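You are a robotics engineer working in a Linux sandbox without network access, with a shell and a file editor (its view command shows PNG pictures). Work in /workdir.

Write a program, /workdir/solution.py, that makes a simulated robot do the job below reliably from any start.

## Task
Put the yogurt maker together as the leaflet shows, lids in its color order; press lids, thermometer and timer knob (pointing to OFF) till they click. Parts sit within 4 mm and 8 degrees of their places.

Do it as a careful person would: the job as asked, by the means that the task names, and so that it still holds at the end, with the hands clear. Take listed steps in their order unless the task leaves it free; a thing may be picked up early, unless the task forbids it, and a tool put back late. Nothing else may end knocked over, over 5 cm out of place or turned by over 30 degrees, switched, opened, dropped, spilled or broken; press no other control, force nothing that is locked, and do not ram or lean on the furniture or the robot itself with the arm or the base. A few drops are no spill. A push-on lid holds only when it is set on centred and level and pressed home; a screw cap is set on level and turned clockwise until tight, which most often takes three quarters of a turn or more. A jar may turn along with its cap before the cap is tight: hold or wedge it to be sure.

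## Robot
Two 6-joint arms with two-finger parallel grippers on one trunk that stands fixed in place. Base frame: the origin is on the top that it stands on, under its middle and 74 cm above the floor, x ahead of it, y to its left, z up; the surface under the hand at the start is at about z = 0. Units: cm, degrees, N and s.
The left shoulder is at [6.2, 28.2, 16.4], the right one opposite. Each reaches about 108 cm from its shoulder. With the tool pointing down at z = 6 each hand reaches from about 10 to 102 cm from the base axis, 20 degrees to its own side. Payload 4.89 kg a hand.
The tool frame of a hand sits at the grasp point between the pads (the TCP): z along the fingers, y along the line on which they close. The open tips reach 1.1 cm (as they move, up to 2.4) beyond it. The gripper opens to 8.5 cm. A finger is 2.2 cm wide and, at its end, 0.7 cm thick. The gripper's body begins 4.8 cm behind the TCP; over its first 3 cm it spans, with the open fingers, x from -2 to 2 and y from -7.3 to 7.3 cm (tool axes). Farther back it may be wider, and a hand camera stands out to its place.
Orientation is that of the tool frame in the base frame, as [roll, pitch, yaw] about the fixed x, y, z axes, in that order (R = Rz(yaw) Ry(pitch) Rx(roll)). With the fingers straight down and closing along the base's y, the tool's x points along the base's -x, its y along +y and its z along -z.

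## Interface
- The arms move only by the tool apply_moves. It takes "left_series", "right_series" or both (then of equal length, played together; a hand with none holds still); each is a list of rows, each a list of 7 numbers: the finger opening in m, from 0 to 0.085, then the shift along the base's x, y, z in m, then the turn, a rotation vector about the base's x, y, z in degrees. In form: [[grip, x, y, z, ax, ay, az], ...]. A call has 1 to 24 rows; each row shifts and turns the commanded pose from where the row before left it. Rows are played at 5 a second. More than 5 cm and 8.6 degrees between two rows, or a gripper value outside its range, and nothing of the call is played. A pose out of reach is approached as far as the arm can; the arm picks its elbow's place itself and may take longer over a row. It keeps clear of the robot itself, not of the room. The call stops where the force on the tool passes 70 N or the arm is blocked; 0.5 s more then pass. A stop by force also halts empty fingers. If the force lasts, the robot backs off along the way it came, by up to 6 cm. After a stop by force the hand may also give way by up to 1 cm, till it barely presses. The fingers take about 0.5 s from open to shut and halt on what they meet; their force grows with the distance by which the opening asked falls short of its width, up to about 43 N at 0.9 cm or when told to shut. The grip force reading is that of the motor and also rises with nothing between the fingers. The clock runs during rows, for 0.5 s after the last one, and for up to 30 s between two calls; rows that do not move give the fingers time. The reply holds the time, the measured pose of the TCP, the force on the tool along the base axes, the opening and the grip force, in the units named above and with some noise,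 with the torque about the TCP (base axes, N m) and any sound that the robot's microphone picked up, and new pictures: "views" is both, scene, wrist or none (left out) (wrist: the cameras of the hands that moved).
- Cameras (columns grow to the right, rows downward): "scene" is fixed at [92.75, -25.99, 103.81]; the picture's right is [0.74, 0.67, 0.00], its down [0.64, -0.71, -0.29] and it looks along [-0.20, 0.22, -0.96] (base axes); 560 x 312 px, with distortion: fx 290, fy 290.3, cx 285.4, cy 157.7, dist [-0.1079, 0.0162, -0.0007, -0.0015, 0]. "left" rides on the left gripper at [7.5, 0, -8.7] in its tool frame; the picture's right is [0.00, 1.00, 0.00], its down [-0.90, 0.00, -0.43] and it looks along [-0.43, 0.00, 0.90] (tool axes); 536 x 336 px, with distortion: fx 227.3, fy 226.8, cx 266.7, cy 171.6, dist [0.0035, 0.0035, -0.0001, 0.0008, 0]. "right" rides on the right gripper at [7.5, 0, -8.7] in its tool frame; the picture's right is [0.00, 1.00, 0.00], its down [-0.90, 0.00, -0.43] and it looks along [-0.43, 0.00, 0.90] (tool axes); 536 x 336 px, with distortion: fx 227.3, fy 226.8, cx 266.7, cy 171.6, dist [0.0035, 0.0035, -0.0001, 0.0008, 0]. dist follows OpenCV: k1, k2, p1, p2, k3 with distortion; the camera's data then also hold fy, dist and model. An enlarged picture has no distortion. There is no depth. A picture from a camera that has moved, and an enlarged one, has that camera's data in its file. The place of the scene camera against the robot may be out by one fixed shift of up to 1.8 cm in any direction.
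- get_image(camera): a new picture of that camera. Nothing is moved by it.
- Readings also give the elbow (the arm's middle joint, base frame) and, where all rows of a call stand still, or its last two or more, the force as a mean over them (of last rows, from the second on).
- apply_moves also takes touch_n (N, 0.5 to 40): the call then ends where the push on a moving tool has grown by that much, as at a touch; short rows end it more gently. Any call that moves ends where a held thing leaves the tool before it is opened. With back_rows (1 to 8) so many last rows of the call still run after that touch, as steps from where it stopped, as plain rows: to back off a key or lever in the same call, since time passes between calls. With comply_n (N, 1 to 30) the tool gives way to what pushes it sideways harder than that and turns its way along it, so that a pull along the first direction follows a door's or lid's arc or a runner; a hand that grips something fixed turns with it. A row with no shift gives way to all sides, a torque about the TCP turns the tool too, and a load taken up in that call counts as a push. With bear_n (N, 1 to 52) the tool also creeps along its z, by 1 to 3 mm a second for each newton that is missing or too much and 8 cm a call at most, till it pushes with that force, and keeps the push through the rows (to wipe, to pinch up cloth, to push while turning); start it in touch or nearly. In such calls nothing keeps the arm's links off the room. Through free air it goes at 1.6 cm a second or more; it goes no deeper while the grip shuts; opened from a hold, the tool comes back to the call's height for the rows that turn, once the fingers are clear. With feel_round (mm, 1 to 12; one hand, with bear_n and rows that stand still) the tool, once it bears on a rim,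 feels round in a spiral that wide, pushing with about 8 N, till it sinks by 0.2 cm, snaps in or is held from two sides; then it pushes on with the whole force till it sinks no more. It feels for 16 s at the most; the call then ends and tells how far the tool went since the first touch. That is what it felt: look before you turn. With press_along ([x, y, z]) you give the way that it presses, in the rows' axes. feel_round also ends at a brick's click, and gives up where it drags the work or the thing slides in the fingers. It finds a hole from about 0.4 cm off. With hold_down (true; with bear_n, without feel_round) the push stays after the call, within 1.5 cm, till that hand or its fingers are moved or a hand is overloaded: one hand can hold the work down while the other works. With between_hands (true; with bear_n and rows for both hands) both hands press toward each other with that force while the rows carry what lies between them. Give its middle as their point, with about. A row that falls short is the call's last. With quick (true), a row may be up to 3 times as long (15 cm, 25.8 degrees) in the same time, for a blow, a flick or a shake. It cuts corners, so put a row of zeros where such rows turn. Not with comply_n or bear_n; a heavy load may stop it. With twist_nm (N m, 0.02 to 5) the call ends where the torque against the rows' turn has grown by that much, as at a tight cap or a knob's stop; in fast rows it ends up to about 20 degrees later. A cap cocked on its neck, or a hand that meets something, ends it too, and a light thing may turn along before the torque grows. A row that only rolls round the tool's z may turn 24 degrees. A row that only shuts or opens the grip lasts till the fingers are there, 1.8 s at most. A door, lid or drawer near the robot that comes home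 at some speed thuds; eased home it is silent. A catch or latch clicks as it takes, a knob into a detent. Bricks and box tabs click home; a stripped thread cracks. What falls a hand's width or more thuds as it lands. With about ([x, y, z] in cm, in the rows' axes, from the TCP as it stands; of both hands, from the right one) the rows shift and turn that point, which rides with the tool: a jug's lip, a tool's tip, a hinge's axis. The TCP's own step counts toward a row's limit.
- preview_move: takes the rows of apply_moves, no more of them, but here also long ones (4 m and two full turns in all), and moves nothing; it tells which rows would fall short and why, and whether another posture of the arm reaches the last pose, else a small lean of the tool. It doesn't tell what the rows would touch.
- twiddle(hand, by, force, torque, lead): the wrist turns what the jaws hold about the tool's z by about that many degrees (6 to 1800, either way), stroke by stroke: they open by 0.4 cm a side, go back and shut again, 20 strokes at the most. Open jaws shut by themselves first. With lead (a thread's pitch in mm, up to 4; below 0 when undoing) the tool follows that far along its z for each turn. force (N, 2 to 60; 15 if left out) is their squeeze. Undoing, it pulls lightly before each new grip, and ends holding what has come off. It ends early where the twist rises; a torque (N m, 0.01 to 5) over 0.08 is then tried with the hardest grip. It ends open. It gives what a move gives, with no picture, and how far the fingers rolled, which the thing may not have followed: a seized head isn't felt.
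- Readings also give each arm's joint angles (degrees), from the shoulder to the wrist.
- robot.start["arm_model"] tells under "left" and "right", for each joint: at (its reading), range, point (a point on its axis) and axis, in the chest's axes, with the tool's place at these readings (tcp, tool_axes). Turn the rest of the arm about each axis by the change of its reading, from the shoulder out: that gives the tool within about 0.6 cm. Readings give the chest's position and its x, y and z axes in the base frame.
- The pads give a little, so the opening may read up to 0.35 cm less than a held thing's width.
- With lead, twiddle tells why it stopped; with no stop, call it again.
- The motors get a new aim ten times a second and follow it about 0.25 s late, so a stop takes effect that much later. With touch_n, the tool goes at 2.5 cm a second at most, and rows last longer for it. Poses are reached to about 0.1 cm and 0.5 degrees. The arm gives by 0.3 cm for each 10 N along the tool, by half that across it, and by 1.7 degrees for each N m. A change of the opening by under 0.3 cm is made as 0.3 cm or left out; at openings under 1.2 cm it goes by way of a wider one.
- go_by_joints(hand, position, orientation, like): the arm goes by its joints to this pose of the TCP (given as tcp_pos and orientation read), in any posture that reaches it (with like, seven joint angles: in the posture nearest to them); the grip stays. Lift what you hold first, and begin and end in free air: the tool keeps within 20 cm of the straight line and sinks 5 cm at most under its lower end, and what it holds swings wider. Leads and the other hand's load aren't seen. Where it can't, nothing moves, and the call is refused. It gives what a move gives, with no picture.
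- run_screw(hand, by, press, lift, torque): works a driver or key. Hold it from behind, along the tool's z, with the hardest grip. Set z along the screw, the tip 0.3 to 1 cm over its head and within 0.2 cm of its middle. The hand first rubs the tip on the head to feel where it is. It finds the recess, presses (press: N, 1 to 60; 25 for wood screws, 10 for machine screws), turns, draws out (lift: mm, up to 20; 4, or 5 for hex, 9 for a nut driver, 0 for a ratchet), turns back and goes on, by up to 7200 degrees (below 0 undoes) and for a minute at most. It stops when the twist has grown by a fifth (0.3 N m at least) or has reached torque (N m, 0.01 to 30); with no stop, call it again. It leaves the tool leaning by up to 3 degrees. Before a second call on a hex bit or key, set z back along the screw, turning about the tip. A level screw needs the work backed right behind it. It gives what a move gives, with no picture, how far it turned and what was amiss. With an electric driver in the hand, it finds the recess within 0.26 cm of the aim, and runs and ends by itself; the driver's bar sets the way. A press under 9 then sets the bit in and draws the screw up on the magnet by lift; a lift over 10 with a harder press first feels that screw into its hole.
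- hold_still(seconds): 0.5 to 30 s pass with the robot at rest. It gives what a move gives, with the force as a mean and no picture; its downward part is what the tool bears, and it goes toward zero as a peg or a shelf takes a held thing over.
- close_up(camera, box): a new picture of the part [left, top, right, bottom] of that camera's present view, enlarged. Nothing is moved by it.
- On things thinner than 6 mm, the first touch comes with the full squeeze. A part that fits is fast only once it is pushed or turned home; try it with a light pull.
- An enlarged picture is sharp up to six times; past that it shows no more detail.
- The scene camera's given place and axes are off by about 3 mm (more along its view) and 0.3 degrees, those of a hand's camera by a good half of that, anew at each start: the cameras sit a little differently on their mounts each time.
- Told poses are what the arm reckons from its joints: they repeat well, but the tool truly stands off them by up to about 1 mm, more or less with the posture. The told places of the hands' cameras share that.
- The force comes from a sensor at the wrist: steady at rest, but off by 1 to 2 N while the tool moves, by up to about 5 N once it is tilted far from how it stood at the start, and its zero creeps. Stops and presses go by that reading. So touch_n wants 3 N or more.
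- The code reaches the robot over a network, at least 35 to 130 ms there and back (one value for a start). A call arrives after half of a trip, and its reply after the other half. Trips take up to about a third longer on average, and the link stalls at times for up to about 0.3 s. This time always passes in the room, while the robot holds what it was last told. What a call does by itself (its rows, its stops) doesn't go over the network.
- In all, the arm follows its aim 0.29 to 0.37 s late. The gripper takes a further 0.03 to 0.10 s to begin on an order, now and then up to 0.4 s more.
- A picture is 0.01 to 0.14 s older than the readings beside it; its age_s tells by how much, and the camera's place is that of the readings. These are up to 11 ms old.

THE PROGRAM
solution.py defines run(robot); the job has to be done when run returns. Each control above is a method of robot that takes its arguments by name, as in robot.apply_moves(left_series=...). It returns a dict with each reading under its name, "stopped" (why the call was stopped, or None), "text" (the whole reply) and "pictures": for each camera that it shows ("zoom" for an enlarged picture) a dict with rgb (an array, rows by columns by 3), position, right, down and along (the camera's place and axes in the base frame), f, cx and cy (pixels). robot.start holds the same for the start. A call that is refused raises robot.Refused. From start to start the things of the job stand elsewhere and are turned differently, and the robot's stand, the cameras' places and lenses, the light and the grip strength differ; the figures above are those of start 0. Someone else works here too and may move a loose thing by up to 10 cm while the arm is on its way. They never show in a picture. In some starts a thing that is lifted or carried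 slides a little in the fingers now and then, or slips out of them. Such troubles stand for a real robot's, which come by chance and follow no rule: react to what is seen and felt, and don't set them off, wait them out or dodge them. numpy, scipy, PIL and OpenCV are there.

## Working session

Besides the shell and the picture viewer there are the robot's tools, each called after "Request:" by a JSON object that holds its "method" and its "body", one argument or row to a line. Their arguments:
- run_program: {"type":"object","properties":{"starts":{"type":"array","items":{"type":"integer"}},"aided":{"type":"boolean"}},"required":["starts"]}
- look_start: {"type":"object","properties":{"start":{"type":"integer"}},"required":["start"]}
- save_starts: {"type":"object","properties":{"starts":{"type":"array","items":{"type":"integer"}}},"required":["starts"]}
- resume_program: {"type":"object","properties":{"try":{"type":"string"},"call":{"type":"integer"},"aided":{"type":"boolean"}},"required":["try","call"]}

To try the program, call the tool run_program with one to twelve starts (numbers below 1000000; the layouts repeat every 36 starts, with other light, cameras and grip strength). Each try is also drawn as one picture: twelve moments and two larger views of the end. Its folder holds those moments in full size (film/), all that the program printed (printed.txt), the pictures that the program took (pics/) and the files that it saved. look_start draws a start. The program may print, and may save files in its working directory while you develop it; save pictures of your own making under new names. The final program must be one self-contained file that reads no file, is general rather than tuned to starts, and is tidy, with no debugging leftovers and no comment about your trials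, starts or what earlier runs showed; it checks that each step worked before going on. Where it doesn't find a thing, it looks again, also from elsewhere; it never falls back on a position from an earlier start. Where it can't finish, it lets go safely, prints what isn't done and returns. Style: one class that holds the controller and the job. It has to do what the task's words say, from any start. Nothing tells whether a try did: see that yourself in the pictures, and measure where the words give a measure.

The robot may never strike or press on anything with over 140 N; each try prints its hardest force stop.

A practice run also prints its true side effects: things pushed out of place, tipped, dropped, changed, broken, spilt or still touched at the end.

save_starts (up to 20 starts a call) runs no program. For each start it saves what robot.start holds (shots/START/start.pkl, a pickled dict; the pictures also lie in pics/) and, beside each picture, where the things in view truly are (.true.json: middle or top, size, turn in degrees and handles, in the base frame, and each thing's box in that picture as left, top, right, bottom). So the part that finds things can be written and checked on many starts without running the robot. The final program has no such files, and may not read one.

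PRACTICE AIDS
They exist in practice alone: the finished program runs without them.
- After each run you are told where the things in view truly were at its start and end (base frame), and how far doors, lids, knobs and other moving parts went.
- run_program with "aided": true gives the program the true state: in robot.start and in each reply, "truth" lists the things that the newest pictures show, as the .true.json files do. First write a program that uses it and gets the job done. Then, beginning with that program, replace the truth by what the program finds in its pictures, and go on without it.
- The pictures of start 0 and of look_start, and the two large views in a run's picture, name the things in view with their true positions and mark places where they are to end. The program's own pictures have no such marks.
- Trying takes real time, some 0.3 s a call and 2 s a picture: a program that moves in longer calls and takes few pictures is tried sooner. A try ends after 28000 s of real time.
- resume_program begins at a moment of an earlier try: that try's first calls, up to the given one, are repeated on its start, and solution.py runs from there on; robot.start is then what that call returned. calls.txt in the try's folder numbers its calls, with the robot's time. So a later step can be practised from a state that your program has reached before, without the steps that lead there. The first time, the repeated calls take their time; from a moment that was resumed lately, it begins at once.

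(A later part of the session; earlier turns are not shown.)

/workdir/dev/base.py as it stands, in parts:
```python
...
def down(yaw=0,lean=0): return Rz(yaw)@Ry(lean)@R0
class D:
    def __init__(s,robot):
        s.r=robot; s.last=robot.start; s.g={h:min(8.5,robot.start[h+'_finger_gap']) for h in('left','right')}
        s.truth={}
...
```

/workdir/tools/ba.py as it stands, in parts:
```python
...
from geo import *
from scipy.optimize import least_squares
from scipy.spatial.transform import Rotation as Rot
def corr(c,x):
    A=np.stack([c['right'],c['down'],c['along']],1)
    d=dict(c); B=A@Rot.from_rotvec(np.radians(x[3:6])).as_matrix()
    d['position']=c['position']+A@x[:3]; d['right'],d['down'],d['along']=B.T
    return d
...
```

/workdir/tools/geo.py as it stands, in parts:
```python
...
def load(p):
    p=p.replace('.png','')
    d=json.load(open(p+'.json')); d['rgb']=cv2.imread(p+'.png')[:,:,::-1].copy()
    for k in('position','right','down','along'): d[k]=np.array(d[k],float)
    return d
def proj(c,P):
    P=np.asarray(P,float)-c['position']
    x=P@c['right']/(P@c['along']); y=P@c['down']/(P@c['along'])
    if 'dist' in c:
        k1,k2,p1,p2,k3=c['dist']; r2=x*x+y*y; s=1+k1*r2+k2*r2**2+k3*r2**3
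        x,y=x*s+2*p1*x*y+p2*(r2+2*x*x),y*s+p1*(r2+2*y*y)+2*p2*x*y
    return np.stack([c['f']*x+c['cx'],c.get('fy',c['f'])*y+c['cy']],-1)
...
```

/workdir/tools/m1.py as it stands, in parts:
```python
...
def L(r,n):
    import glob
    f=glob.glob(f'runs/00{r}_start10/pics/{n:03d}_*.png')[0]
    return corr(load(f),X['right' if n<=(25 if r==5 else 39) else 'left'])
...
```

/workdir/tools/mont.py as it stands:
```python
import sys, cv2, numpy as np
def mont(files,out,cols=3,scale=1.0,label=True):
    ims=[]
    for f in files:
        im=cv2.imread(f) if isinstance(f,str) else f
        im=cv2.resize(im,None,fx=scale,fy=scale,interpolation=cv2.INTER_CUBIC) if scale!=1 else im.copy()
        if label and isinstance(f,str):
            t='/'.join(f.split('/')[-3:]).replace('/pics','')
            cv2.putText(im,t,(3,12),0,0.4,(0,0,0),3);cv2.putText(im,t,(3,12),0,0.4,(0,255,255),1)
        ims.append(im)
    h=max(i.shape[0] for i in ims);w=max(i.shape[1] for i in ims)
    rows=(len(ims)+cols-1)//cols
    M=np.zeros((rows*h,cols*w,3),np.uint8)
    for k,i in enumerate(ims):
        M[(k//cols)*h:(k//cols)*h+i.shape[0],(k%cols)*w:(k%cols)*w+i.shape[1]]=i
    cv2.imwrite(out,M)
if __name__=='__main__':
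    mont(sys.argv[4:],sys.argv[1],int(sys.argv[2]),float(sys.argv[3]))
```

View /workdir/v/a.png

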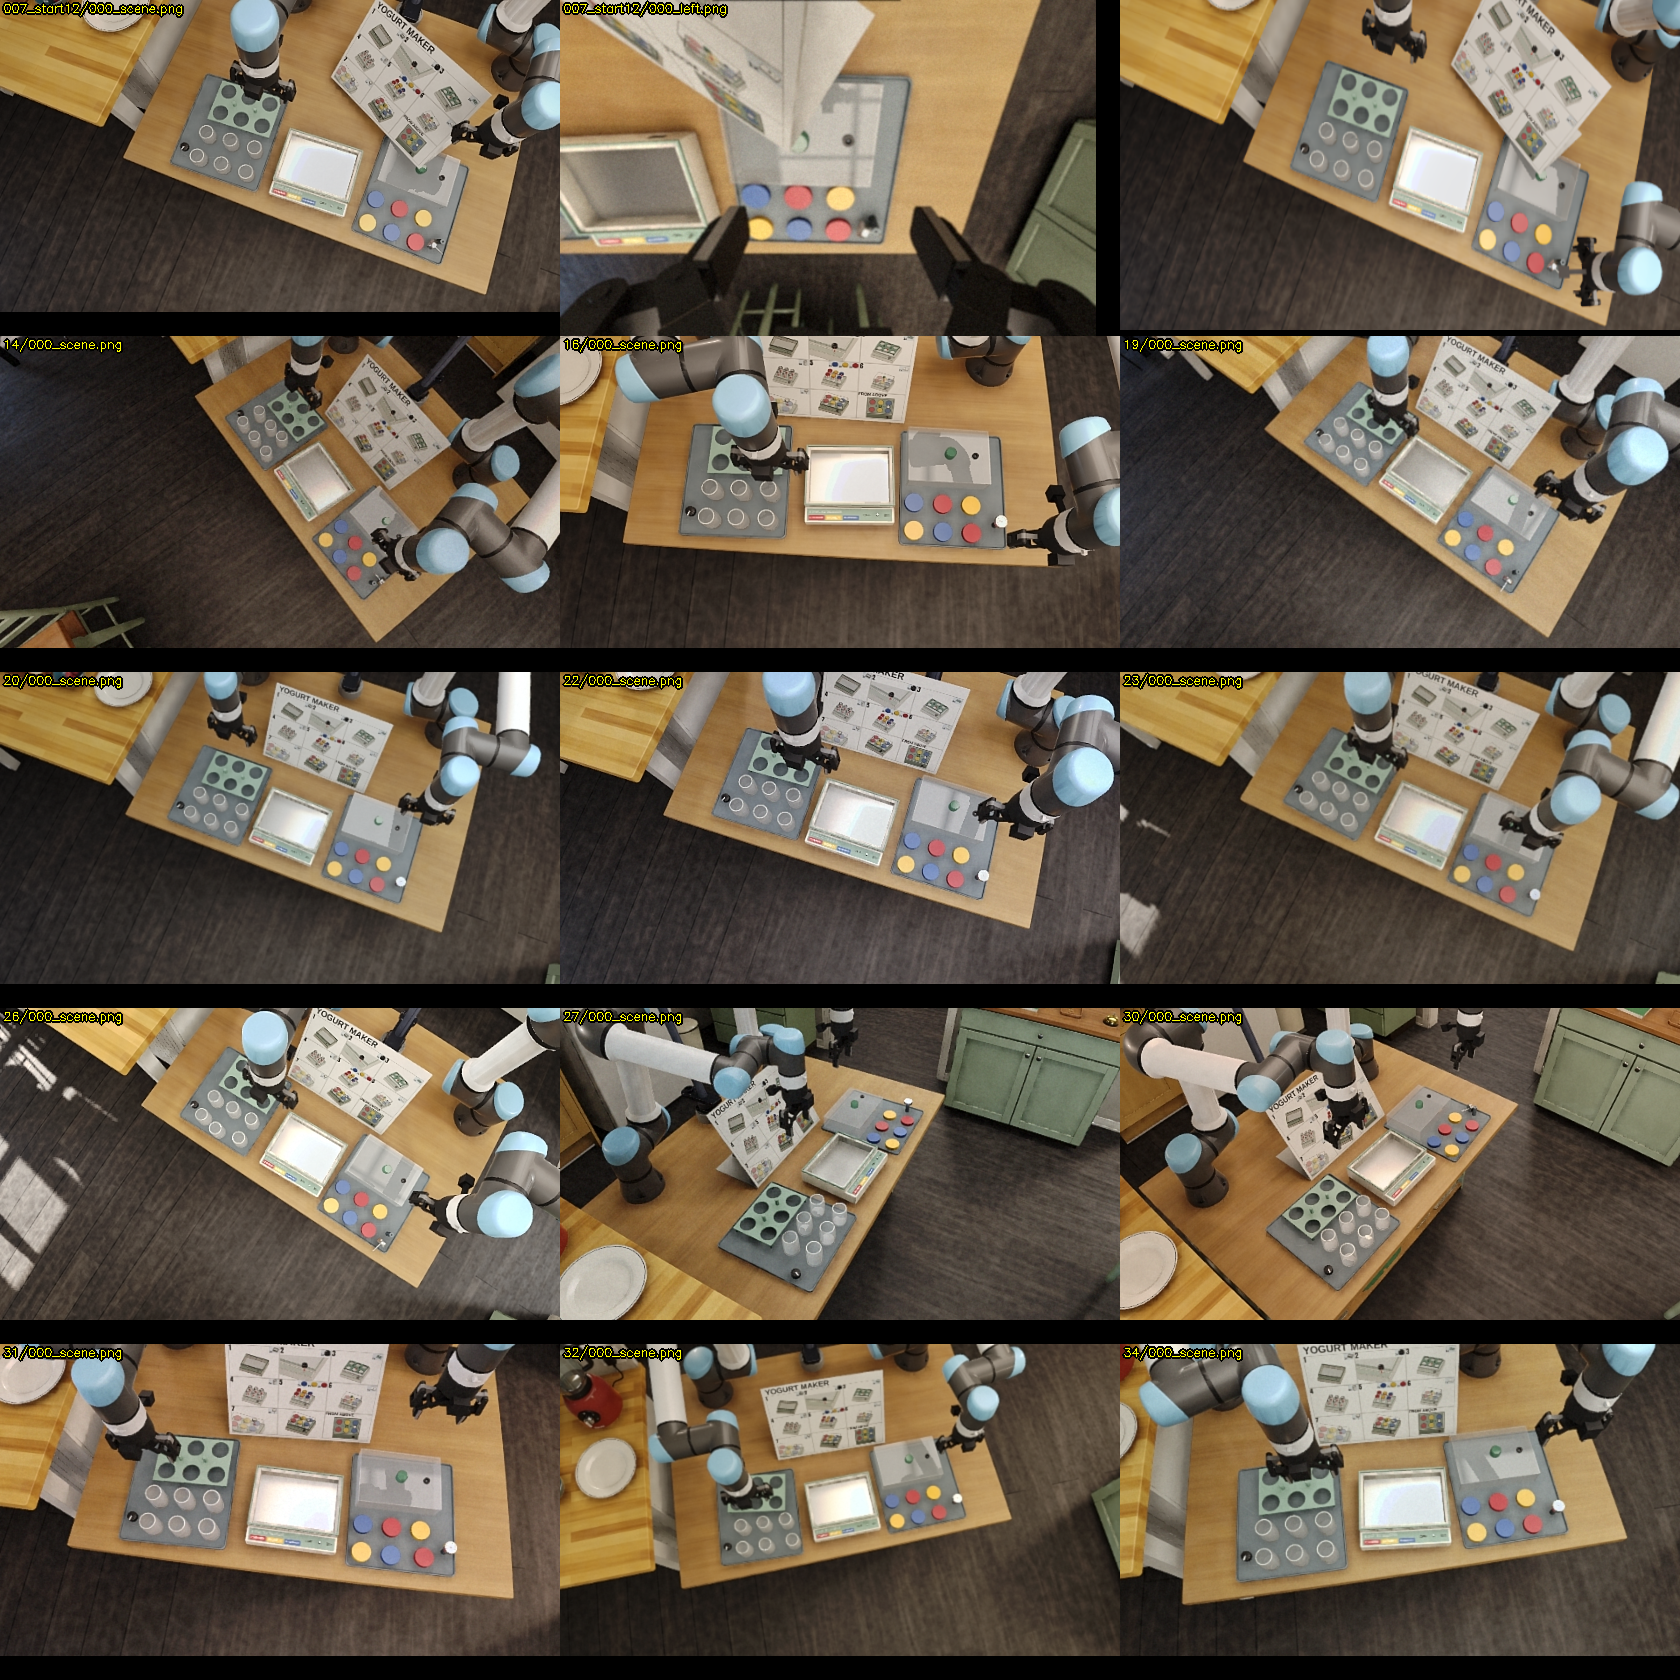

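```bash
cd /workdir
python3 - <<'E'
import sys,pickle; sys.path.insert(0,'tools')
from m1 import *
ims=[]
for n,c,g in ((3,L(5,3),8.5),(41,L(5,41),6),(43,L(5,43),4),(48,L(5,48),0)):
    A=np.stack([c['right'],c['down'],c['along']],1)
    c0=load(__import__('glob').glob(f'runs/005_start10/pics/{n:03d}_*.png')[0]); A0=np.stack([c0['right'],c0['down'],c0['along']],1)
    M=np.array([[0,1,0],[-.9025,0,-.4305],[-.4305,0,.9025]]).T
    R=A0@M.T; p=c0['position']-R@np.array([7.5,0,-8.7])
    Y,Z=np.meshgrid(np.arange(-1,8.5,1/45),np.arange(3,-6,-1/45))
    q=proj(c,p+np.stack([0*Y+1.1,Y,Z],-1)@R.T).astype(np.float32)
    im=cv2.remap(c['rgb'][:,:,::-1].copy(),q[...,0],q[...,1],cv2.INTER_CUBIC); im=(255*(im/255.)**.55).astype(np.uint8)
    for y in range(-1,9):
        for z in range(-5,4): cv2.circle(im,(int((y+1)*45),int((3-z)*45)),1,(255,0,255),-1); cv2.putText(im,str(z),(0,int((3-z)*45)),0,.4,(0,255,255))
        cv2.putText(im,str(y),(int((y+1)*45),10),0,.4,(0,255,255))
    ims.append(im)
mont(ims,'v/b.png',4)
# colour statistics
pl=np.full((560,1712,3),255,np.uint8)
from scipy.spatial.transform import Rotation as Rot
col=dict(rack=(0,160,0),panel=(0,255,128),rim=(160,200,0),tray=(90,90,90),red=(0,0,255),yellow=(0,210,230),blue=(255,0,0),wood=(30,90,150),white=(200,200,200),handle=(0,70,0),lred=(150,150,255),lyellow=(120,255,255),lblue=(255,170,120))
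for s in [0,1,2,9,11,12,14,19,21,26,30,35]:
    D=pickle.load(open(f'runs/007_start{s}/data.pkl','rb')); T=D['truth']; P=[]
    def at(t,u,v,z):
        a=np.radians(t['yaw']); return [t['centre'][0]+u*np.cos(a)-v*np.sin(a),t['centre'][1]+u*np.sin(a)+v*np.cos(a),z]
    for t in T:
        if 'rack' in t['name']: P+=[('rack',at(t,3.6,5.5,2.7)),('rack',at(t,-3.6,-5.5,2.7))]
        if 'base' in t['name']: P+=[('panel',at(t,4,-9.9,4)),('white',at(t,0,9.9,5)),('wood',at(t,0,-15,0)),('lred',at(t,-8.7,-9.02,4)),('lyellow',at(t,-4.1,-9.02,4)),('lblue',at(t,0.4,-9.02,4))]
        if 'lid' in t['name']: P+=[(t['name'].split()[0],at(t,0,0,1.75))]
        if 'cover' in t['name']: P+=[('handle',at(t,0,0,8.2)),('tray',at(t,-5,-16.8,.5))]
    for e in D['log']:
        c=e['pic']; im=cv2.blur(c['rgb'].astype(np.float32),(2,2))
        for n,p in P:
            u,v=proj(c,p)
            if 5<u<530 and 5<v<200 and (np.array(p)-c['position'])@c['along']>0:
                r,g,b=im[int(round(v+.5)),int(round(u+.5))]+8
                cv2.circle(pl,(int(700+500*np.log(r/g)),int(200-300*np.log(b/g))),2,col[n],-1)
for a in np.arange(-1.2,2,.2): cv2.putText(pl,'%.1f'%a,(int(700+500*a)-10,550),0,.4,(0,0,0)); cv2.line(pl,(int(700+500*a),0),(int(700+500*a),540),(220,220,220))
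for a in np.arange(-1.2,.7,.2): cv2.putText(pl,'%.1f'%a,(0,int(200-300*a)),0,.4,(0,0,0)); cv2.line(pl,(30,int(200-300*a)),(1712,int(200-300*a)),(220,220,220))
cv2.imwrite('v/a.png',np.vstack([cv2.imread('v/b.png'),pl]))
E
```

```text
(no output)
```

View /workdir/v/a.png

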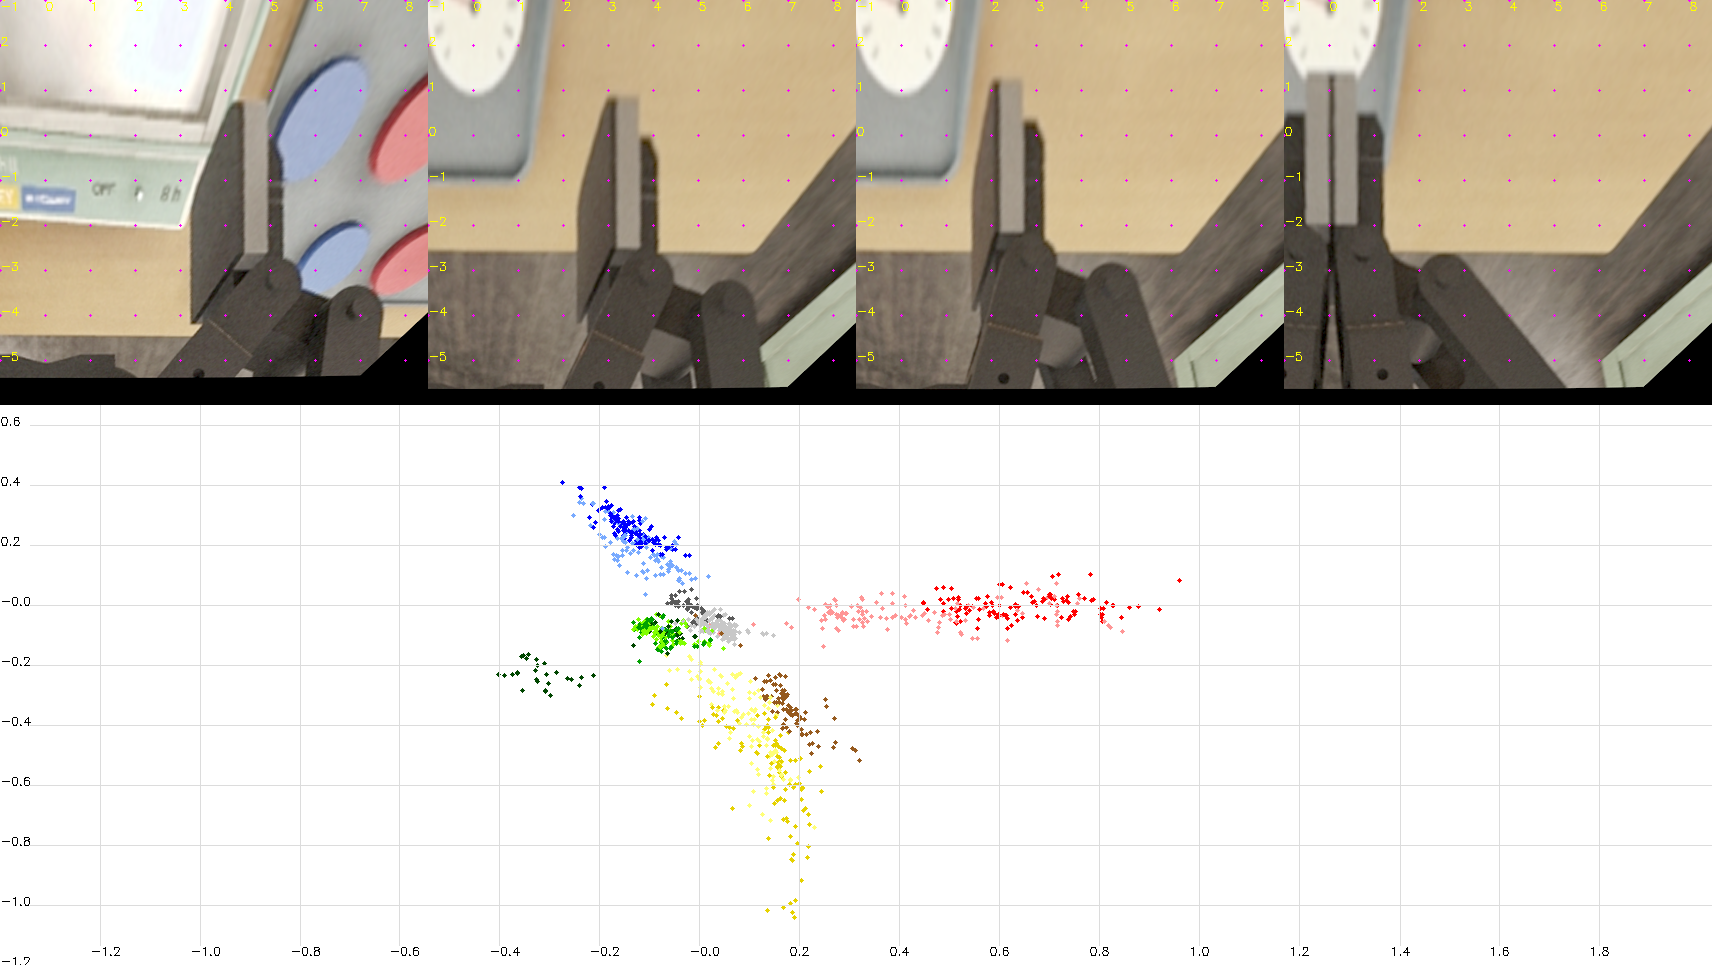

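```bash
cd /workdir; mkdir -p src; cat > src/10_head.py <<'E'
"""Puts the yogurt maker together: knob, rack, jars, lids, cover, thermometer.

The hand cameras find each part by its known outline. A held part is measured in
the fingers and its seat is measured below it before the part is set down.
Lengths are in cm, angles in degrees, poses are 4 x 4 matrices.
"""
from types import SimpleNamespace

import cv2
import numpy as np
from scipy.optimize import least_squares
from scipy.spatial.transform import Rotation

UP = np.array([0.0, 0.0, 1.0])
SIDE = {"left": 1, "right": -1}
OTHER = {"left": "right", "right": "left"}
CAMERA = np.array([7.5, 0.0, -8.7])

# The base's frame has its origin under the middle of the well, with x to the
# right and y to the back for someone who faces the panel.
TRAY_Z, WELL_Z, PANEL_Z, LEDGE_Z, RIM_Z = 0.5, 2.2, 4.0, 5.0, 5.7
SHAFT = (7.5, -10.8)
LABELS = {"red": (-10.87, -6.55), "yellow": (-6.33, -1.95), "blue": (-1.75, 2.55)}
HOLES = [(x, y) for x in (-7.2, 0.0, 7.2) for y in (3.9, -3.9)]
HOLE_R, PLATE_H, POST_H = 2.55, 2.2, 4.6
KNOB_R, KNOB_H = 1.38, 1.6
JAR_R, JAR_H, MOUTH_R = 2.4, 6.8, 2.07
LID_R, LID_H = 2.65, 1.25
COVER_H, HANDLE_R, HANDLE_H = 5.7, 1.5, 7.7
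GROMMET_X, GROMMET_R, GROMMET_H = 7.2, 0.9, 6.25
HEAD_R, HEAD_H, STEM_R, STEM_L, NEEDLE_AT = 1.7, 1.2, 0.18, 3.8, 164.0
HOLDER_R, HOLDER_H = 0.8, 4.2

# What is more inside an edge than outside it, as weights of red, green, blue.
TINT = {"any": (0, 0, 0), "line": (0.33, 0.34, 0.33), "light": (0.33, 0.34, 0.33),
        "dark": (-0.33, -0.34, -0.33), "green": (-1, 1, 0), "red": (0.7, -0.7, 0),
        "yellow": (0.4, 0.4, -0.8), "blue": (-0.5, -0.5, 1)}


def turn(axis, angle):
    return Rotation.from_euler(axis, angle, degrees=True).as_matrix()


def frame(position=(0, 0, 0), rotation=None, yaw=0.0):
    pose = np.eye(4)
    pose[:3, :3] = turn("z", yaw) if rotation is None else rotation
    pose[:3, 3] = position
    return pose


def carry(pose, points):
    return np.asarray(points, float) @ pose[:3, :3].T + pose[:3, 3]


def heading(vector):
    return float(np.degrees(np.arctan2(vector[1], vector[0])))


def wrap(angle):
    return (angle + 180.0) % 360.0 - 180.0


def tilt(pose):
    return float(np.degrees(np.arccos(np.clip(pose[2, 2], -1, 1))))


def apart(a, b):
    """The level distance between two poses."""
    return float(np.linalg.norm(a[:2, 3] - b[:2, 3]))


def ramp(x, low, high):
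    return np.clip((x - low) / (high - low), 0, 1)


def downward(yaw):
    """The tool's rotation with the fingers straight down; at 0 the camera is on the robot's side."""
    return turn("z", yaw) @ np.diag([-1.0, 1.0, -1.0])


def tip_reach(gap):
    """How far the finger tips stand beyond the TCP at an opening."""
    return float(np.interp(gap, [0, 3, 5, 6.5, 8.5], [2.42, 2.36, 2.1, 1.77, 1.08]))


E
cat > src/30_shapes.py <<'E'
    # ---------------------------------------------------------------- shapes

    @staticmethod
    def ring(radius, z, centre=(0, 0), count=40):
        """Points, tangents and outward directions of a level circle."""
        a = (np.arange(count) + 0.5) * 2 * np.pi / count
        out = np.stack([np.cos(a), np.sin(a), 0 * a], 1)
        return np.array([*centre, z]) + radius * out, np.cross(UP, out), out

    @staticmethod
    def line(start, end, out, spacing):
        start, end = np.array(start, float), np.array(end, float)
        length = np.linalg.norm(end - start)
        count = max(1, int(round(length / spacing)))
        points = start + np.outer((np.arange(count) + 0.5) / count, end - start)
        return points, np.tile((end - start) / length, (count, 1)), np.tile(out, (count, 1))

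    def oblong(self, x0, x1, y0, y1, z, spacing, corner=0.2):
        sides = [self.line((x0 + corner, y, z), (x1 - corner, y, z), (0.0, s, 0.0), spacing)
                 for y, s in ((y0, -1), (y1, 1))]
        sides += [self.line((x, y0 + corner, z), (x, y1 - corner, z), (s, 0.0, 0.0), spacing)
                  for x, s in ((x0, -1), (x1, 1))]
        return tuple(np.concatenate(a) for a in zip(*sides))

    @staticmethod
    def wall_shown(curve, eye):
        return np.einsum("ij,ij->i", curve[2], eye - curve[0]) > 0

    @staticmethod
    def only(curve, keep):
        return tuple(a[keep] for a in curve)

    def skirt(self, curve, eye, depth):
        """The outline of a wall that hangs from a curve: its foot where it faces the eye."""
        return curve[0] - np.outer(self.wall_shown(curve, eye) * depth, UP), curve[1], curve[2]

    def flanks(self, radius, z0, z1, eye, centre=(0, 0), spacing=0.25):
        """The two straight outlines of an upright cylinder."""
        d = eye[:2] - centre
        swing = np.arccos(min(1.0, radius / max(np.linalg.norm(d), 1e-6)))
        sides = []
        for a in np.arctan2(d[1], d[0]) + np.array([-swing, swing]):
            out = np.array([np.cos(a), np.sin(a), 0.0])
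            foot = np.array([*centre, 0.0]) + radius * out
            sides.append(self.line(foot + z0 * UP, foot + z1 * UP, out, spacing))
        both = tuple(np.concatenate(a) for a in zip(*sides))
        return self.only(both, np.full(len(both[0]), np.linalg.norm(d) > 0.2 * abs(eye[2] - z1)))

    def drum(self, radius, z0, z1, eye, centre=(0, 0), count=40, face=False):
        """The outline of an upright cylinder; with face, all the edge of its nearer end too."""
        near, far = (z1, z0) if eye[2] > (z0 + z1) / 2 else (z0, z1)
        top = self.ring(radius, near, centre, count)
        curves = [self.skirt(top, eye, near - far), self.flanks(radius, z0, z1, eye, centre)]
        if face:
            curves.append(self.only(top, self.wall_shown(top, eye)))
        return tuple(np.concatenate(a) for a in zip(*curves))

    def outline(self, kind, eye):
        """The edges of a part as seen from an eye in its frame: points, tangents, outsides, tints."""
        if kind == "base":
            inner = self.oblong(-11.6, 11.6, -8.1, 8.1, RIM_Z, 0.8, 0.8)
            curves = [(self.skirt(self.oblong(-12, 12, -8.5, 8.5, RIM_Z, 0.8), eye, RIM_Z - LEDGE_Z), "green"),
                      (self.skirt((inner[0], inner[1], -inner[2]), eye, RIM_Z - LEDGE_Z), "green")]
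            hidden = -8.5 - max(0.0, eye[1] + 8.5) * (RIM_Z - PANEL_Z) / (eye[2] - RIM_Z) - 0.2
            panel = [(self.oblong(*span, -12.3, -10.98, PANEL_Z, 0.45), c) for c, span in LABELS.items()]
            panel.append((self.oblong(-11.4, 11.4, -12.5, -9.1, PANEL_Z, 0.8), "dark"))
            curves += [(self.only(c, c[0][:, 1] < hidden), tint) for c, tint in panel]
        elif kind == "rack":
            rims = [self.ring(HOLE_R, PLATE_H, hole, 28) for hole in HOLES]
            rims = [(p, t, -o) for p, t, o in rims] + [self.oblong(-10.6, 10.6, -7.1, 7.1, PLATE_H, 0.7)]
            curves = [(self.only(c, ~self.wall_shown(c, eye)), "any") for c in rims]
        elif kind == "knob":
            curves = [(self.drum(KNOB_R, 0, KNOB_H, eye), "dark"),
                      (self.oblong(0.1, 1.38, -0.15, 0.15, KNOB_H + 0.02, 0.09, 0.1), "light")]
        elif kind == "jar":
            curves = [(self.ring(MOUTH_R, JAR_H - 0.05, count=60), "line")]
        elif kind in LABELS:
            curves = [(self.drum(LID_R, 0, LID_H, eye, count=60, face=True), kind)]
        elif kind == "cover":
            curves = [(self.drum(HANDLE_R, COVER_H, HANDLE_H, eye), "green"),
                      (self.drum(GROMMET_R, COVER_H, GROMMET_H, eye, (GROMMET_X, 0)), "dark")]
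        elif kind == "holder":
            curves = [(self.flanks(HOLDER_R, 0.6, HOLDER_H - 0.3, eye), "dark"),
                      (self.ring(0.28, HOLDER_H, count=16), "dark"),
                      (self.ring(HOLDER_R, HOLDER_H, count=20), "any")]
        else:
            stem = self.flanks(STEM_R, -HEAD_H - STEM_L + 0.3, -HEAD_H - 0.1, eye, spacing=0.2)
            if eye[2] > -HEAD_H:
                behind = (-HEAD_H - stem[0][:, 2]) / (eye[2] - stem[0][:, 2]) * np.linalg.norm(eye[:2])
                stem = self.only(stem, behind > HEAD_R + 0.2)
            curves = [(self.drum(HEAD_R, -HEAD_H, 0, eye, face=True), "any"), (stem, "any")]
        points, tangents, outs = (np.concatenate([c[k] for c, _ in curves]) for k in range(3))
        return points, tangents, outs, np.concatenate([np.full(len(c[0]), t, object) for c, t in curves])

    def patches(self, kind):
        """Places on a part that show (+1) or lack (-1) a colour, in groups of equal weight."""
        def disc(radius, z, centre=(0, 0)):
            return np.concatenate([self.ring(radius * k, z, centre, n)[0] for k, n in ((0.35, 3), (0.75, 8))])

        def round_(radius, z, centre=(0, 0)):
            return self.ring(radius, z, centre, 12)[0]

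        if kind == "base":
            groups = [(self.oblong(-11.8, 11.8, -8.3, 8.3, RIM_Z, 2.5)[0], "green", 1),
                      (self.oblong(-10.6, 10.6, -7.1, 7.1, RIM_Z, 4)[0], "green", -1),
                      (self.line((3, -11.6, PANEL_Z), (11, -11.6, PANEL_Z), UP, 1.5)[0], "green", 1)]
            return groups + [(self.line((a, -11.65, PANEL_Z), (b, -11.65, PANEL_Z), UP, 0.9)[0], colour, 1)
                             for colour, (a, b) in LABELS.items()]
        if kind == "rack":
            plate = [(x, y, PLATE_H) for x in (-10, -3.6, 3.6, 10) for y in (-6.4, -3.9, 3.9, 6.4)]
            plate += [(x, 0, PLATE_H) for x in (-9.5, -7.2, 0, 7.2, 9.5)]
            holes = np.concatenate([self.ring(1.7, PLATE_H, hole, 4)[0] for hole in HOLES])
            return [(np.array(plate), "green", 1), (holes, "green", -1)]
        if kind == "knob":
            return [(disc(KNOB_R, KNOB_H), "dark", 1), (round_(KNOB_R + 1.0, KNOB_H), "dark", -1),
                    (self.line((0.3, 0, KNOB_H), (1.3, 0, KNOB_H), UP, 0.25)[0], "line", 1)]
        if kind == "jar":
            return [(self.ring(MOUTH_R, JAR_H, count=28)[0], "line", 1),
                    (self.ring(MOUTH_R, JAR_H, count=20)[0], "line", 1), (round_(1.4, JAR_H), "line", -1)]
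        if kind in LABELS:
            return [(disc(LID_R, LID_H), kind, 1), (round_(LID_R - 0.35, LID_H), kind, 1),
                    (round_(LID_R + 0.9, LID_H), kind, -1)]
        if kind == "cover":
            return [(disc(HANDLE_R, HANDLE_H), "green", 1), (round_(HANDLE_R + 1.6, HANDLE_H), "green", -1),
                    (self.ring(0.62, GROMMET_H, (GROMMET_X, 0), 8)[0], "dark", 1),
                    (round_(GROMMET_R + 0.8, GROMMET_H, (GROMMET_X, 0)), "dark", -1)]
        if kind == "holder":
            return [(self.ring(0.08, HOLDER_H, count=3)[0], "spot", 1), (round_(0.56, HOLDER_H), "spot", -1)]
        return []

E
cat > src/40_sight.py <<'E'
    # ---------------------------------------------------------------- seeing

    def make_view(self, hand, picture, tool, gap):
        """A picture with its camera, the tool's pose and a mask of what the fingers leave free."""
        axes = np.stack([picture["right"], picture["down"], picture["along"]], 1)
        view = SimpleNamespace(
            hand=hand, rgb=np.asarray(picture["rgb"], np.float32), tool=tool, gap=gap,
            told=frame(picture["position"], Rotation.from_matrix(axes).as_matrix()),
            focal=np.array([picture["f"], picture.get("fy", picture["f"])]),
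            centre=np.array([picture["cx"], picture["cy"]]), dist=picture.get("dist"))
        view.pose = view.told @ self.mount[hand]
        view.free = np.zeros(view.rgb.shape[:2], np.uint8)
        view.free[2:-2, 2:-2] = 1
        tip, half = tip_reach(gap), gap / 2
        for side in (-1, 1):
            for x, y0, y1, z0, z1 in ((1.2, half - 0.1, half + 0.85, tip - 4, tip + 0.1),
                                      (1.0, half, half + 1.35, tip - 4, tip - 0.8),
                                      (1.8, 0, half + 3.4, -5.2, tip - 3.9), (1.8, 0, 8, -7, -5)):
                self.hide(view, carry(tool, [(a, side * b, c) for a in (-x, x) for b in (y0, y1) for c in (z0, z1)]))
        return view

    def hide(self, view, points):
        """Marks the picture as not to be trusted within the hull of some points."""
        pixels = np.clip(self.project(view, points), -4000, 4000).astype(np.int32)
        cv2.fillConvexPoly(view.free, cv2.convexHull(pixels), 0)

    @staticmethod
    def project(view, points, pose=None):
        pose = view.pose if pose is None else pose
        local = (points - pose[:3, 3]) @ pose[:3, :3]
        flat = local[..., :2] / np.maximum(local[..., 2:], 0.5)
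        if view.dist is not None:
            k1, k2, p1, p2 = view.dist[:4]
            x, y = np.clip(flat[..., 0], -3, 3), np.clip(flat[..., 1], -3, 3)
            r2 = x * x + y * y
            gain = 1 + k1 * r2 + k2 * r2 * r2
            flat = np.stack([x * gain + 2 * p1 * x * y + p2 * (r2 + 2 * x * x),
                             y * gain + 2 * p2 * x * y + p1 * (r2 + 2 * y * y)], -1)
        return flat * view.focal + view.centre

    @staticmethod
    def sample(image, pixels):
        pixels = np.asarray(pixels, np.float32)
        flat = pixels.reshape(len(pixels), -1, 2)
        values = cv2.remap(image, flat[..., 0], flat[..., 1], cv2.INTER_LINEAR)
        return values.reshape(pixels.shape[:-1] + image.shape[2:])

    def plan_view(self, view, place, xs, ys):
        """The picture laid out on the x-y plane of a pose, and where it can be trusted."""
        points = carry(place, np.stack([*np.meshgrid(xs, ys), np.zeros((len(ys), len(xs)))], -1))
        pixels = self.project(view, points)
        ratio = view.focal[0] * (xs[1] - xs[0]) / abs((view.pose[:3, 3] - place[:3, 3]) @ place[:3, 2])
        rgb = cv2.GaussianBlur(view.rgb, (0, 0), 0.4 * ratio) if ratio > 1.5 else view.rgb
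        return self.sample(rgb, pixels), self.sample(view.free, pixels).astype(np.float32)

    @staticmethod
    def cue(name, rgb, cell):
        """How much each cell of a plan view shows a colour or a kind of mark, from 0 to 1."""
        log = np.log(cv2.GaussianBlur(rgb, (0, 0), 0.6) + 8)
        a, b, level = log[..., 0] - log[..., 1], log[..., 2] - log[..., 1], log.mean(2)
        if name == "green":
            return ramp(-a - b, 0.06, 0.13) * ramp(b - a, -0.3, -0.18)
        if name == "red":
            return ramp(a + b, 0.06, 0.18) * ramp(a, 0.1, 0.2)
        if name == "blue":
            return ramp(b - a, 0.13, 0.24)
        if name == "yellow":
            return ramp(a - b, 0.15, 0.28) * ramp(-0.5 * b - a, -0.02, 0.04)
        if name in ("cos", "sin"):
            gx, gy = cv2.Sobel(log, -1, 1, 0) / 8, cv2.Sobel(log, -1, 0, 1) / 8
            power = (gx * gx + gy * gy).mean(2) + 0.018 ** 2
            field = (gx * gx - gy * gy if name == "cos" else 2 * gx * gy).mean(2) / power
            return cv2.GaussianBlur(field, (0, 0), 0.7)
        width, operation, low, high = {"line": (0.8, cv2.MORPH_TOPHAT, 0.04, 0.16),
                                       "spot": (1.0, cv2.MORPH_BLACKHAT, 0.15, 0.5),
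                                       "dark": (4.6, cv2.MORPH_BLACKHAT, 0.25, 0.55)}[name]
        size = 2 * int(round(width / cell / 2)) + 1
        kernel = cv2.getStructuringElement(cv2.MORPH_ELLIPSE if size < 15 else cv2.MORPH_RECT, (size, size))
        return ramp(cv2.morphologyEx(level, operation, kernel), low, high)

    def search(self, views, kind, stances, centre, reach, count=1):
        """The best matches of a part about a centre, as (score, pose); stances give height and rotation."""
        cell, rim = (0.25, 20) if kind in ("base", "rack") else (0.125, 9 if kind == "cover" else 6)
        inner, pad = int(reach / cell), int(rim / cell)
        size, steps = 2 * inner + 1, np.arange(-inner - pad, inner + pad + 1) * cell
        plans, layers = {}, {}

        def layer(k, level, name):
            if (k, level) not in plans:
                plans[k, level] = self.plan_view(views[k], frame((*centre[:2], level * 0.2)), steps, steps)
            if (k, level, name) not in layers:
                rgb, free = plans[k, level]
                values = self.cue(name, rgb, cell)
                if name in ("cos", "sin"):
                    layers[k, level, name] = values * cv2.erode(free, np.ones((5, 5)))
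                else:
                    layers[k, level, name] = (2 * values - 1) * free
            return layers[k, level, name]

        def add(total, k, point, name, weight):
            column, row = np.round(point[:2] / cell).astype(int) + pad
            window = layer(k, int(round(point[2] / 0.2)), name)[row:row + size, column:column + size]
            total += np.float32(weight) * window

        groups = self.patches(kind)
        best, which = np.full((size, size), -9, np.float32), np.zeros((size, size), int)
        for index, stance in enumerate(stances):
            total = np.zeros((size, size), np.float32)
            for k, view in enumerate(views):
                for points, name, sign in groups:
                    for point in carry(stance, points):
                        add(total, k, point, name, sign / len(points))
                if kind in ("base", "rack", "cover"):
                    continue
                eye = view.pose[:3, 3] - (*centre[:2], 0)
                points, tangents = self.outline(kind, carry(np.linalg.inv(stance), eye))[:2]
                pick = np.linspace(0, len(points) - 1, 40).astype(int)
                for point, tangent in zip(carry(stance, points[pick]), tangents[pick] @ stance[:3, :3].T):
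                    flat = tangent[:2] - tangent[2] * (eye - point)[:2] / (eye - point)[2]
                    angle = 2 * np.arctan2(flat[1], flat[0])
                    add(total, k, point, "cos", -np.cos(angle) / len(pick))
                    add(total, k, point, "sin", -np.sin(angle) / len(pick))
            which[total > best] = index
            best = np.maximum(best, total)
        best /= len(views) * (len(groups) + (kind not in ("base", "rack", "cover")))
        found = []
        for _ in range(count):
            row, column = np.unravel_index(np.argmax(best), best.shape)
            shift = (centre[0] + (column - inner) * cell, centre[1] + (row - inner) * cell, 0)
            found.append((float(best[row, column]), frame(shift) @ stances[which[row, column]]))
            cv2.circle(best, (int(column), int(row)), int(2.0 / cell), -9, -1)
        return found

    def trace(self, view, kind, pose, reach):
        """Looks for the part's edges in a picture, within a reach (cm) of where a pose puts them."""
        points, tangents, outs, tints = self.outline(kind, carry(np.linalg.inv(pose), view.pose[:3, 3]))
        pixels = self.project(view, carry(pose, points))
        along = self.project(view, carry(pose, points + 0.01 * tangents)) - pixels
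        outward = self.project(view, carry(pose, points + 0.01 * outs)) - pixels
        along /= np.linalg.norm(along, axis=1, keepdims=True) + 1e-9
        across = along[:, ::-1] * (1, -1)
        across *= np.where(np.sum(across * outward, 1, keepdims=True) < 0, -1, 1)
        scale = view.focal[0] / np.linalg.norm(carry(pose, points.mean(0)) - view.pose[:3, 3])
        span, ridge = max(reach * scale, 1.5), max(0.09 * scale, 1.0)
        margin = 3 * (ridge if kind == "jar" else 0.9)
        offsets = np.arange(-int(2 * (span + margin)), int(2 * (span + margin)) + 1) * 0.5
        grid = (pixels[:, None, None] + offsets[None, :, None, None] * across[:, None, None]
                + np.array([-1.2, 0, 1.2])[None, None, :, None] * along[:, None, None])
        profiles = self.sample(view.rgb, grid).mean(2)
        free = self.sample(view.free, grid[:, :, 1]).astype(np.float32)
        seen = free[:, np.abs(offsets) <= 2].min(1) > 0
        weights = np.array([TINT[t] for t in tints], np.float32)
        if kind == "jar":
            response = -ridge ** 2 * gaussian_filter1d(profiles, 2 * ridge, 1, order=2, truncate=5) * 4
        else:
            response = -gaussian_filter1d(profiles, 1.8, 1, order=1) * 2
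        response = np.where((tints == "any")[:, None], np.sqrt(np.mean(response ** 2, 2)),
                            np.einsum("nsc,nc->ns", response, weights))
        peak = np.zeros_like(response, bool)
        peak[:, 1:-1] = (response[:, 1:-1] > response[:, :-2]) & (response[:, 1:-1] >= response[:, 2:])
        peak &= (np.abs(offsets) <= span) & (cv2.erode(free, np.ones((1, 5))) > 0)
        merit = np.sqrt(np.maximum(response, 0)) * peak * np.exp(-0.7 * (offsets / span) ** 2)
        rows, k = np.arange(len(points)), np.clip(np.argmax(merit, 1), 1, len(offsets) - 2)
        before, top, after = (response[rows, k + d] for d in (-1, 0, 1))
        offset = offsets[k] + 0.25 * (after - before) / np.maximum(2 * top - before - after, 1e-6)
        trust = ramp(top, 1.0, 3.5) * (merit[rows, k] > 0) * seen
        offset = np.where(trust > 0, offset, 0)
        return SimpleNamespace(points=points, across=across, found=pixels + offset[:, None] * across,
                               trust=trust, seen=seen, offset=offset, scale=scale, tints=tints)

    def refine(self, views, kind, start, freedom, axes=np.eye(3), reaches=(0.45, 0.25, 0.12), mount=False):
        """Fits a part's pose to its edges in some pictures, and on request the camera's mount too.

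        freedom gives the expected shift along and turn about each of the axes. The result holds
        the pose, the share of the outline that is in view and the share of that which was found.
        """
        spread = np.array([*freedom, *[0.17 * mount] * 6], float)
        loose = spread > 0

        def unpack(x):
            full = np.zeros(12)
            full[loose] = x * spread[loose]
            spin = Rotation.from_rotvec(axes @ full[3:6], degrees=True).as_matrix()
            pose = frame(start[:3, 3] + axes @ full[:3], spin @ start[:3, :3])
            return pose, frame(full[6:9], Rotation.from_rotvec(full[9:], degrees=True).as_matrix())

        def misfit(x):
            pose, camera = unpack(x)
            errors = []
            for view, t in zip(views, traces):
                pixels = self.project(view, carry(pose, t.points), view.told @ camera if mount else None)
                error = np.sum((pixels - t.found) * t.across, 1) / (0.5 * reach * t.scale * 0.5 + 0.15)
                errors.append(t.trust * np.sign(error) * np.sqrt(np.log1p(error * error)))
            return np.concatenate(errors + [0.5 * x])

        x = np.zeros(loose.sum())
        for reach in (*reaches, None):
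            pose, camera = unpack(x)
            if mount:
                for view in views:
                    view.pose = view.told @ camera
            traces = [self.trace(view, kind, pose, reach or reaches[-1]) for view in views]
            if reach:
                x = least_squares(misfit, x, method="lm", xtol=1e-4, ftol=1e-5, max_nfev=300).x
        seen = np.concatenate([t.seen for t in traces])
        hits = np.concatenate([t.trust * (np.abs(t.offset) < max(1.0, 0.06 * t.scale)) for t in traces])
        return SimpleNamespace(pose=pose, mount=camera, seen=seen.mean(), match=hits.sum() / max(seen.sum(), 1))

E
sed -i 's/^from scipy.optimize import least_squares/from scipy.ndimage import gaussian_filter1d\nfrom scipy.optimize import least_squares/' src/10_head.py
cat > tools/off.py <<'E'
import sys,pickle,time,glob; sys.path.insert(0,'tools')
from mont import mont
src=open('src/10_head.py').read()+"class J:\n    def __init__(self): self.mount={'left':np.eye(4),'right':np.eye(4)}\n"+open('src/30_shapes.py').read()+open('src/40_sight.py').read()
exec(src)
np.set_printoptions(precision=2,suppress=True,linewidth=200)
STARTS=[0,1,2,9,11,12,14,19,21,26,30,35]
def data(s): return pickle.load(open(glob.glob(f'runs/007_start{s}/data.pkl')[0],'rb'))
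def views(j,D,tag,hand=None):
    return [j.make_view(e['hand'],e['pic'],frame(e['pos'],turn('xyz',e['ori'])),e['gap']) for e in D['log'] if e['tag']==tag and hand in (None,e['hand'])]
def true(D,name):
    out=[]
    for t in D['truth']:
        if name in t['name']:
            T=frame((*t['centre'][:2],t['foot_top_z'][0]),yaw=t['yaw'])
            out.append(T@frame((0,2.15,0)) if 'base' in name else T)
    return out
def err(a,b): return np.array([*(a[:3,3]-b[:3,3]),wrap(heading(a[:3,0])-heading(b[:3,0]))])
def draw(j,v,kind,pose,S=2,im=None,reach=0.12):
    if im is None:
        im=cv2.resize((v.rgb[:,:,::-1]*(0.6+0.4*v.free[...,None])).astype(np.uint8),None,fx=S,fy=S,interpolation=cv2.INTER_CUBIC)
    t=j.trace(v,kind,pose,reach); q=j.project(v,carry(pose,t.points))
    for p,tr,o,se in zip(q,t.trust,t.offset,t.seen):
        if se: cv2.circle(im,tuple(int(round(c)) for c in (p+.5)*S-.5),1,(0,255,0) if tr>.5 and abs(o)<max(1,.06*t.scale) else (255,0,255),-1)
    return im
def crop(j,v,pose,im,S=2,w=200):
    c=(j.project(v,pose[:3,3])*S).astype(int); im=cv2.copyMakeBorder(im,w,w,w,w,0); c=np.clip(c,0,[im.shape[1]-2*w,im.shape[0]-2*w]); return im[c[1]:c[1]+2*w,c[0]:c[0]+2*w]
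E
cat > tools/t1.py <<'E'
exec(open('tools/off.py').read())
ims=[];CAL={}
for s in STARTS:
    D=data(s); j=J(); t0=time.time()
    sv=views(j,D,'survey')
    sc,T=j.search(sv,'base',[frame(yaw=a) for a in np.arange(0,360,3)],(57,0),22)[0]
    tb=true(D,'base')[0]; o=f'{s} {sc:.2f} {err(T,tb)} {time.time()-t0:.1f}s'
    for h in ('right','left'):
        vs=views(j,D,'cal',h)+views(j,D,'survey',h)
        r=j.refine(vs,'base',T,(1,1,0,0,0,3),reaches=(0.8,0.5,0.3,0.15,0.1),mount=True)
        j.mount[h]=r.mount
        o+=f' | {err(r.pose,tb)[[0,1,3]]} m{r.match:.2f} {r.mount[:3,3]} {Rotation.from_matrix(r.mount[:3,:3]).as_rotvec(degrees=True)}'
        if s in (2,35) and h=='left': ims+=[draw(j,v,'base',r.pose)[:560,200:1000] for v in vs[:2]]
    CAL[s]=j.mount
    print(o,f'{time.time()-t0:.1f}s')
pickle.dump(CAL,open('v/cal.pkl','wb'))
mont(ims,'v/a.png',2)
E
python3 tools/t1.py
```

```text
0 0.79 [-0.1  -0.01  0.   -1.  ] 0.3s | [-0.01 -0.02 -0.36] m0.76 [0.37 0.23 0.29] [ 0.1  -0.04 -0.24] | [-0.03 -0.03 -0.48] m0.82 [-0.15  0.16 -0.04] [0.08 0.17 0.23] 0.6s
1 0.80 [-0.15 -0.29  0.    1.  ] 0.3s | [-0.06 -0.03 -0.58] m0.85 [ 0.24  0.06 -0.03] [-0.06 -0.15  0.02] | [-0.09 -0.12 -0.57] m0.83 [ 0.17  0.25 -0.12] [-0.01  0.13 -0.04] 0.6s
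2 0.61 [ 0.14  0.3   0.   -2.  ] 0.3s | [ 0.03  0.11 -0.62] m0.86 [-0.07  0.    0.13] [ 0.16 -0.13  0.18] | [-0.01  0.09 -0.35] m0.82 [ 0.13 -0.07 -0.14] [-0.   -0.07 -0.19] 0.6s
9 0.92 [-0.16 -0.07  0.    0.  ] 0.3s | [-0.12 -0.03 -0.3 ] m0.89 [0.3  0.14 0.15] [-0.27 -0.31 -0.15] | [-0.02  0.02 -0.13] m0.84 [ 0.09  0.15 -0.08] [0.02 0.16 0.11] 0.6s
11 0.76 [-0.2   0.02  0.   -1.  ] 0.3s | [-0.12 -0.14  0.25] m0.81 [ 0.17 -0.1   0.07] [-0.32 -0.19  0.01] | [-0.01 -0.08  0.51] m0.84 [0.1  0.06 0.06] [ 0.03  0.16 -0.15] 0.6s
12 0.56 [-0.25 -0.24  0.    0.  ] 0.3s | [-0.04  0.09 -0.23] m0.88 [ 0.12  0.04 -0.05] [-0.02 -0.03 -0.07] | [-0.06  0.   -0.23] m0.80 [-0.16  0.07  0.19] [ 0.01  0.11 -0.15] 0.6s
14 0.67 [-0.35 -0.26  0.    0.  ] 0.3s | [-0.11  0.03 -0.16] m0.85 [ 0.06  0.1  -0.23] [-0.18  0.12  0.05] | [-0.   -0.01 -0.27] m0.87 [-0.    0.14 -0.43] [0.21 0.06 0.12] 0.6s
19 0.85 [-0.35 -0.25  0.    0.  ] 0.3s | [-0.07  0.07 -0.18] m0.80 [-0.01  0.21 -0.25] [-0.07 -0.13  0.05] | [ 0.01 -0.05 -0.14] m0.83 [ 0.02 -0.24  0.06] [-0.14  0.08  0.1 ] 0.6s
21 0.56 [-0.35 -0.19  0.    1.  ] 0.3s | [-0.04 -0.04 -0.2 ] m0.83 [-0.03 -0.07 -0.39] [-0.03 -0.15  0.42] | [ 0.03 -0.01  0.17] m0.82 [-0.01 -0.09  0.11] [ 0.08 -0.04  0.  ] 0.6s
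26 0.84 [ 0.1  -0.09  0.    0.  ] 0.3s | [ 0.12  0.06 -0.42] m0.90 [-0.05  0.   -0.29] [-0.22  0.1   0.15] | [ 0.06  0.02 -0.52] m0.90 [ 0.02 -0.05  0.11] [-0.1  -0.11 -0.15] 0.6s
30 0.88 [-0.15 -0.04  0.    1.  ] 0.3s | [ 0.02 -0.06 -0.02] m0.87 [-0.08  0.26 -0.03] [0.04 0.07 0.01] | [ 0.    0.   -0.09] m0.86 [-0.09  0.09 -0.42] [-0.07  0.16  0.18] 0.6s
35 0.59 [-0.07  0.46  0.    0.  ] 0.3s | [-0.28  0.32 -0.2 ] m0.49 [ 0.19 -0.18  0.54] [ 0.03 -0.31 -0.08] | [ 0.18  0.05 -0.35] m0.83 [-0.1   0.08 -0.05] [ 0.21 -0.15  0.14] 0.7s
```

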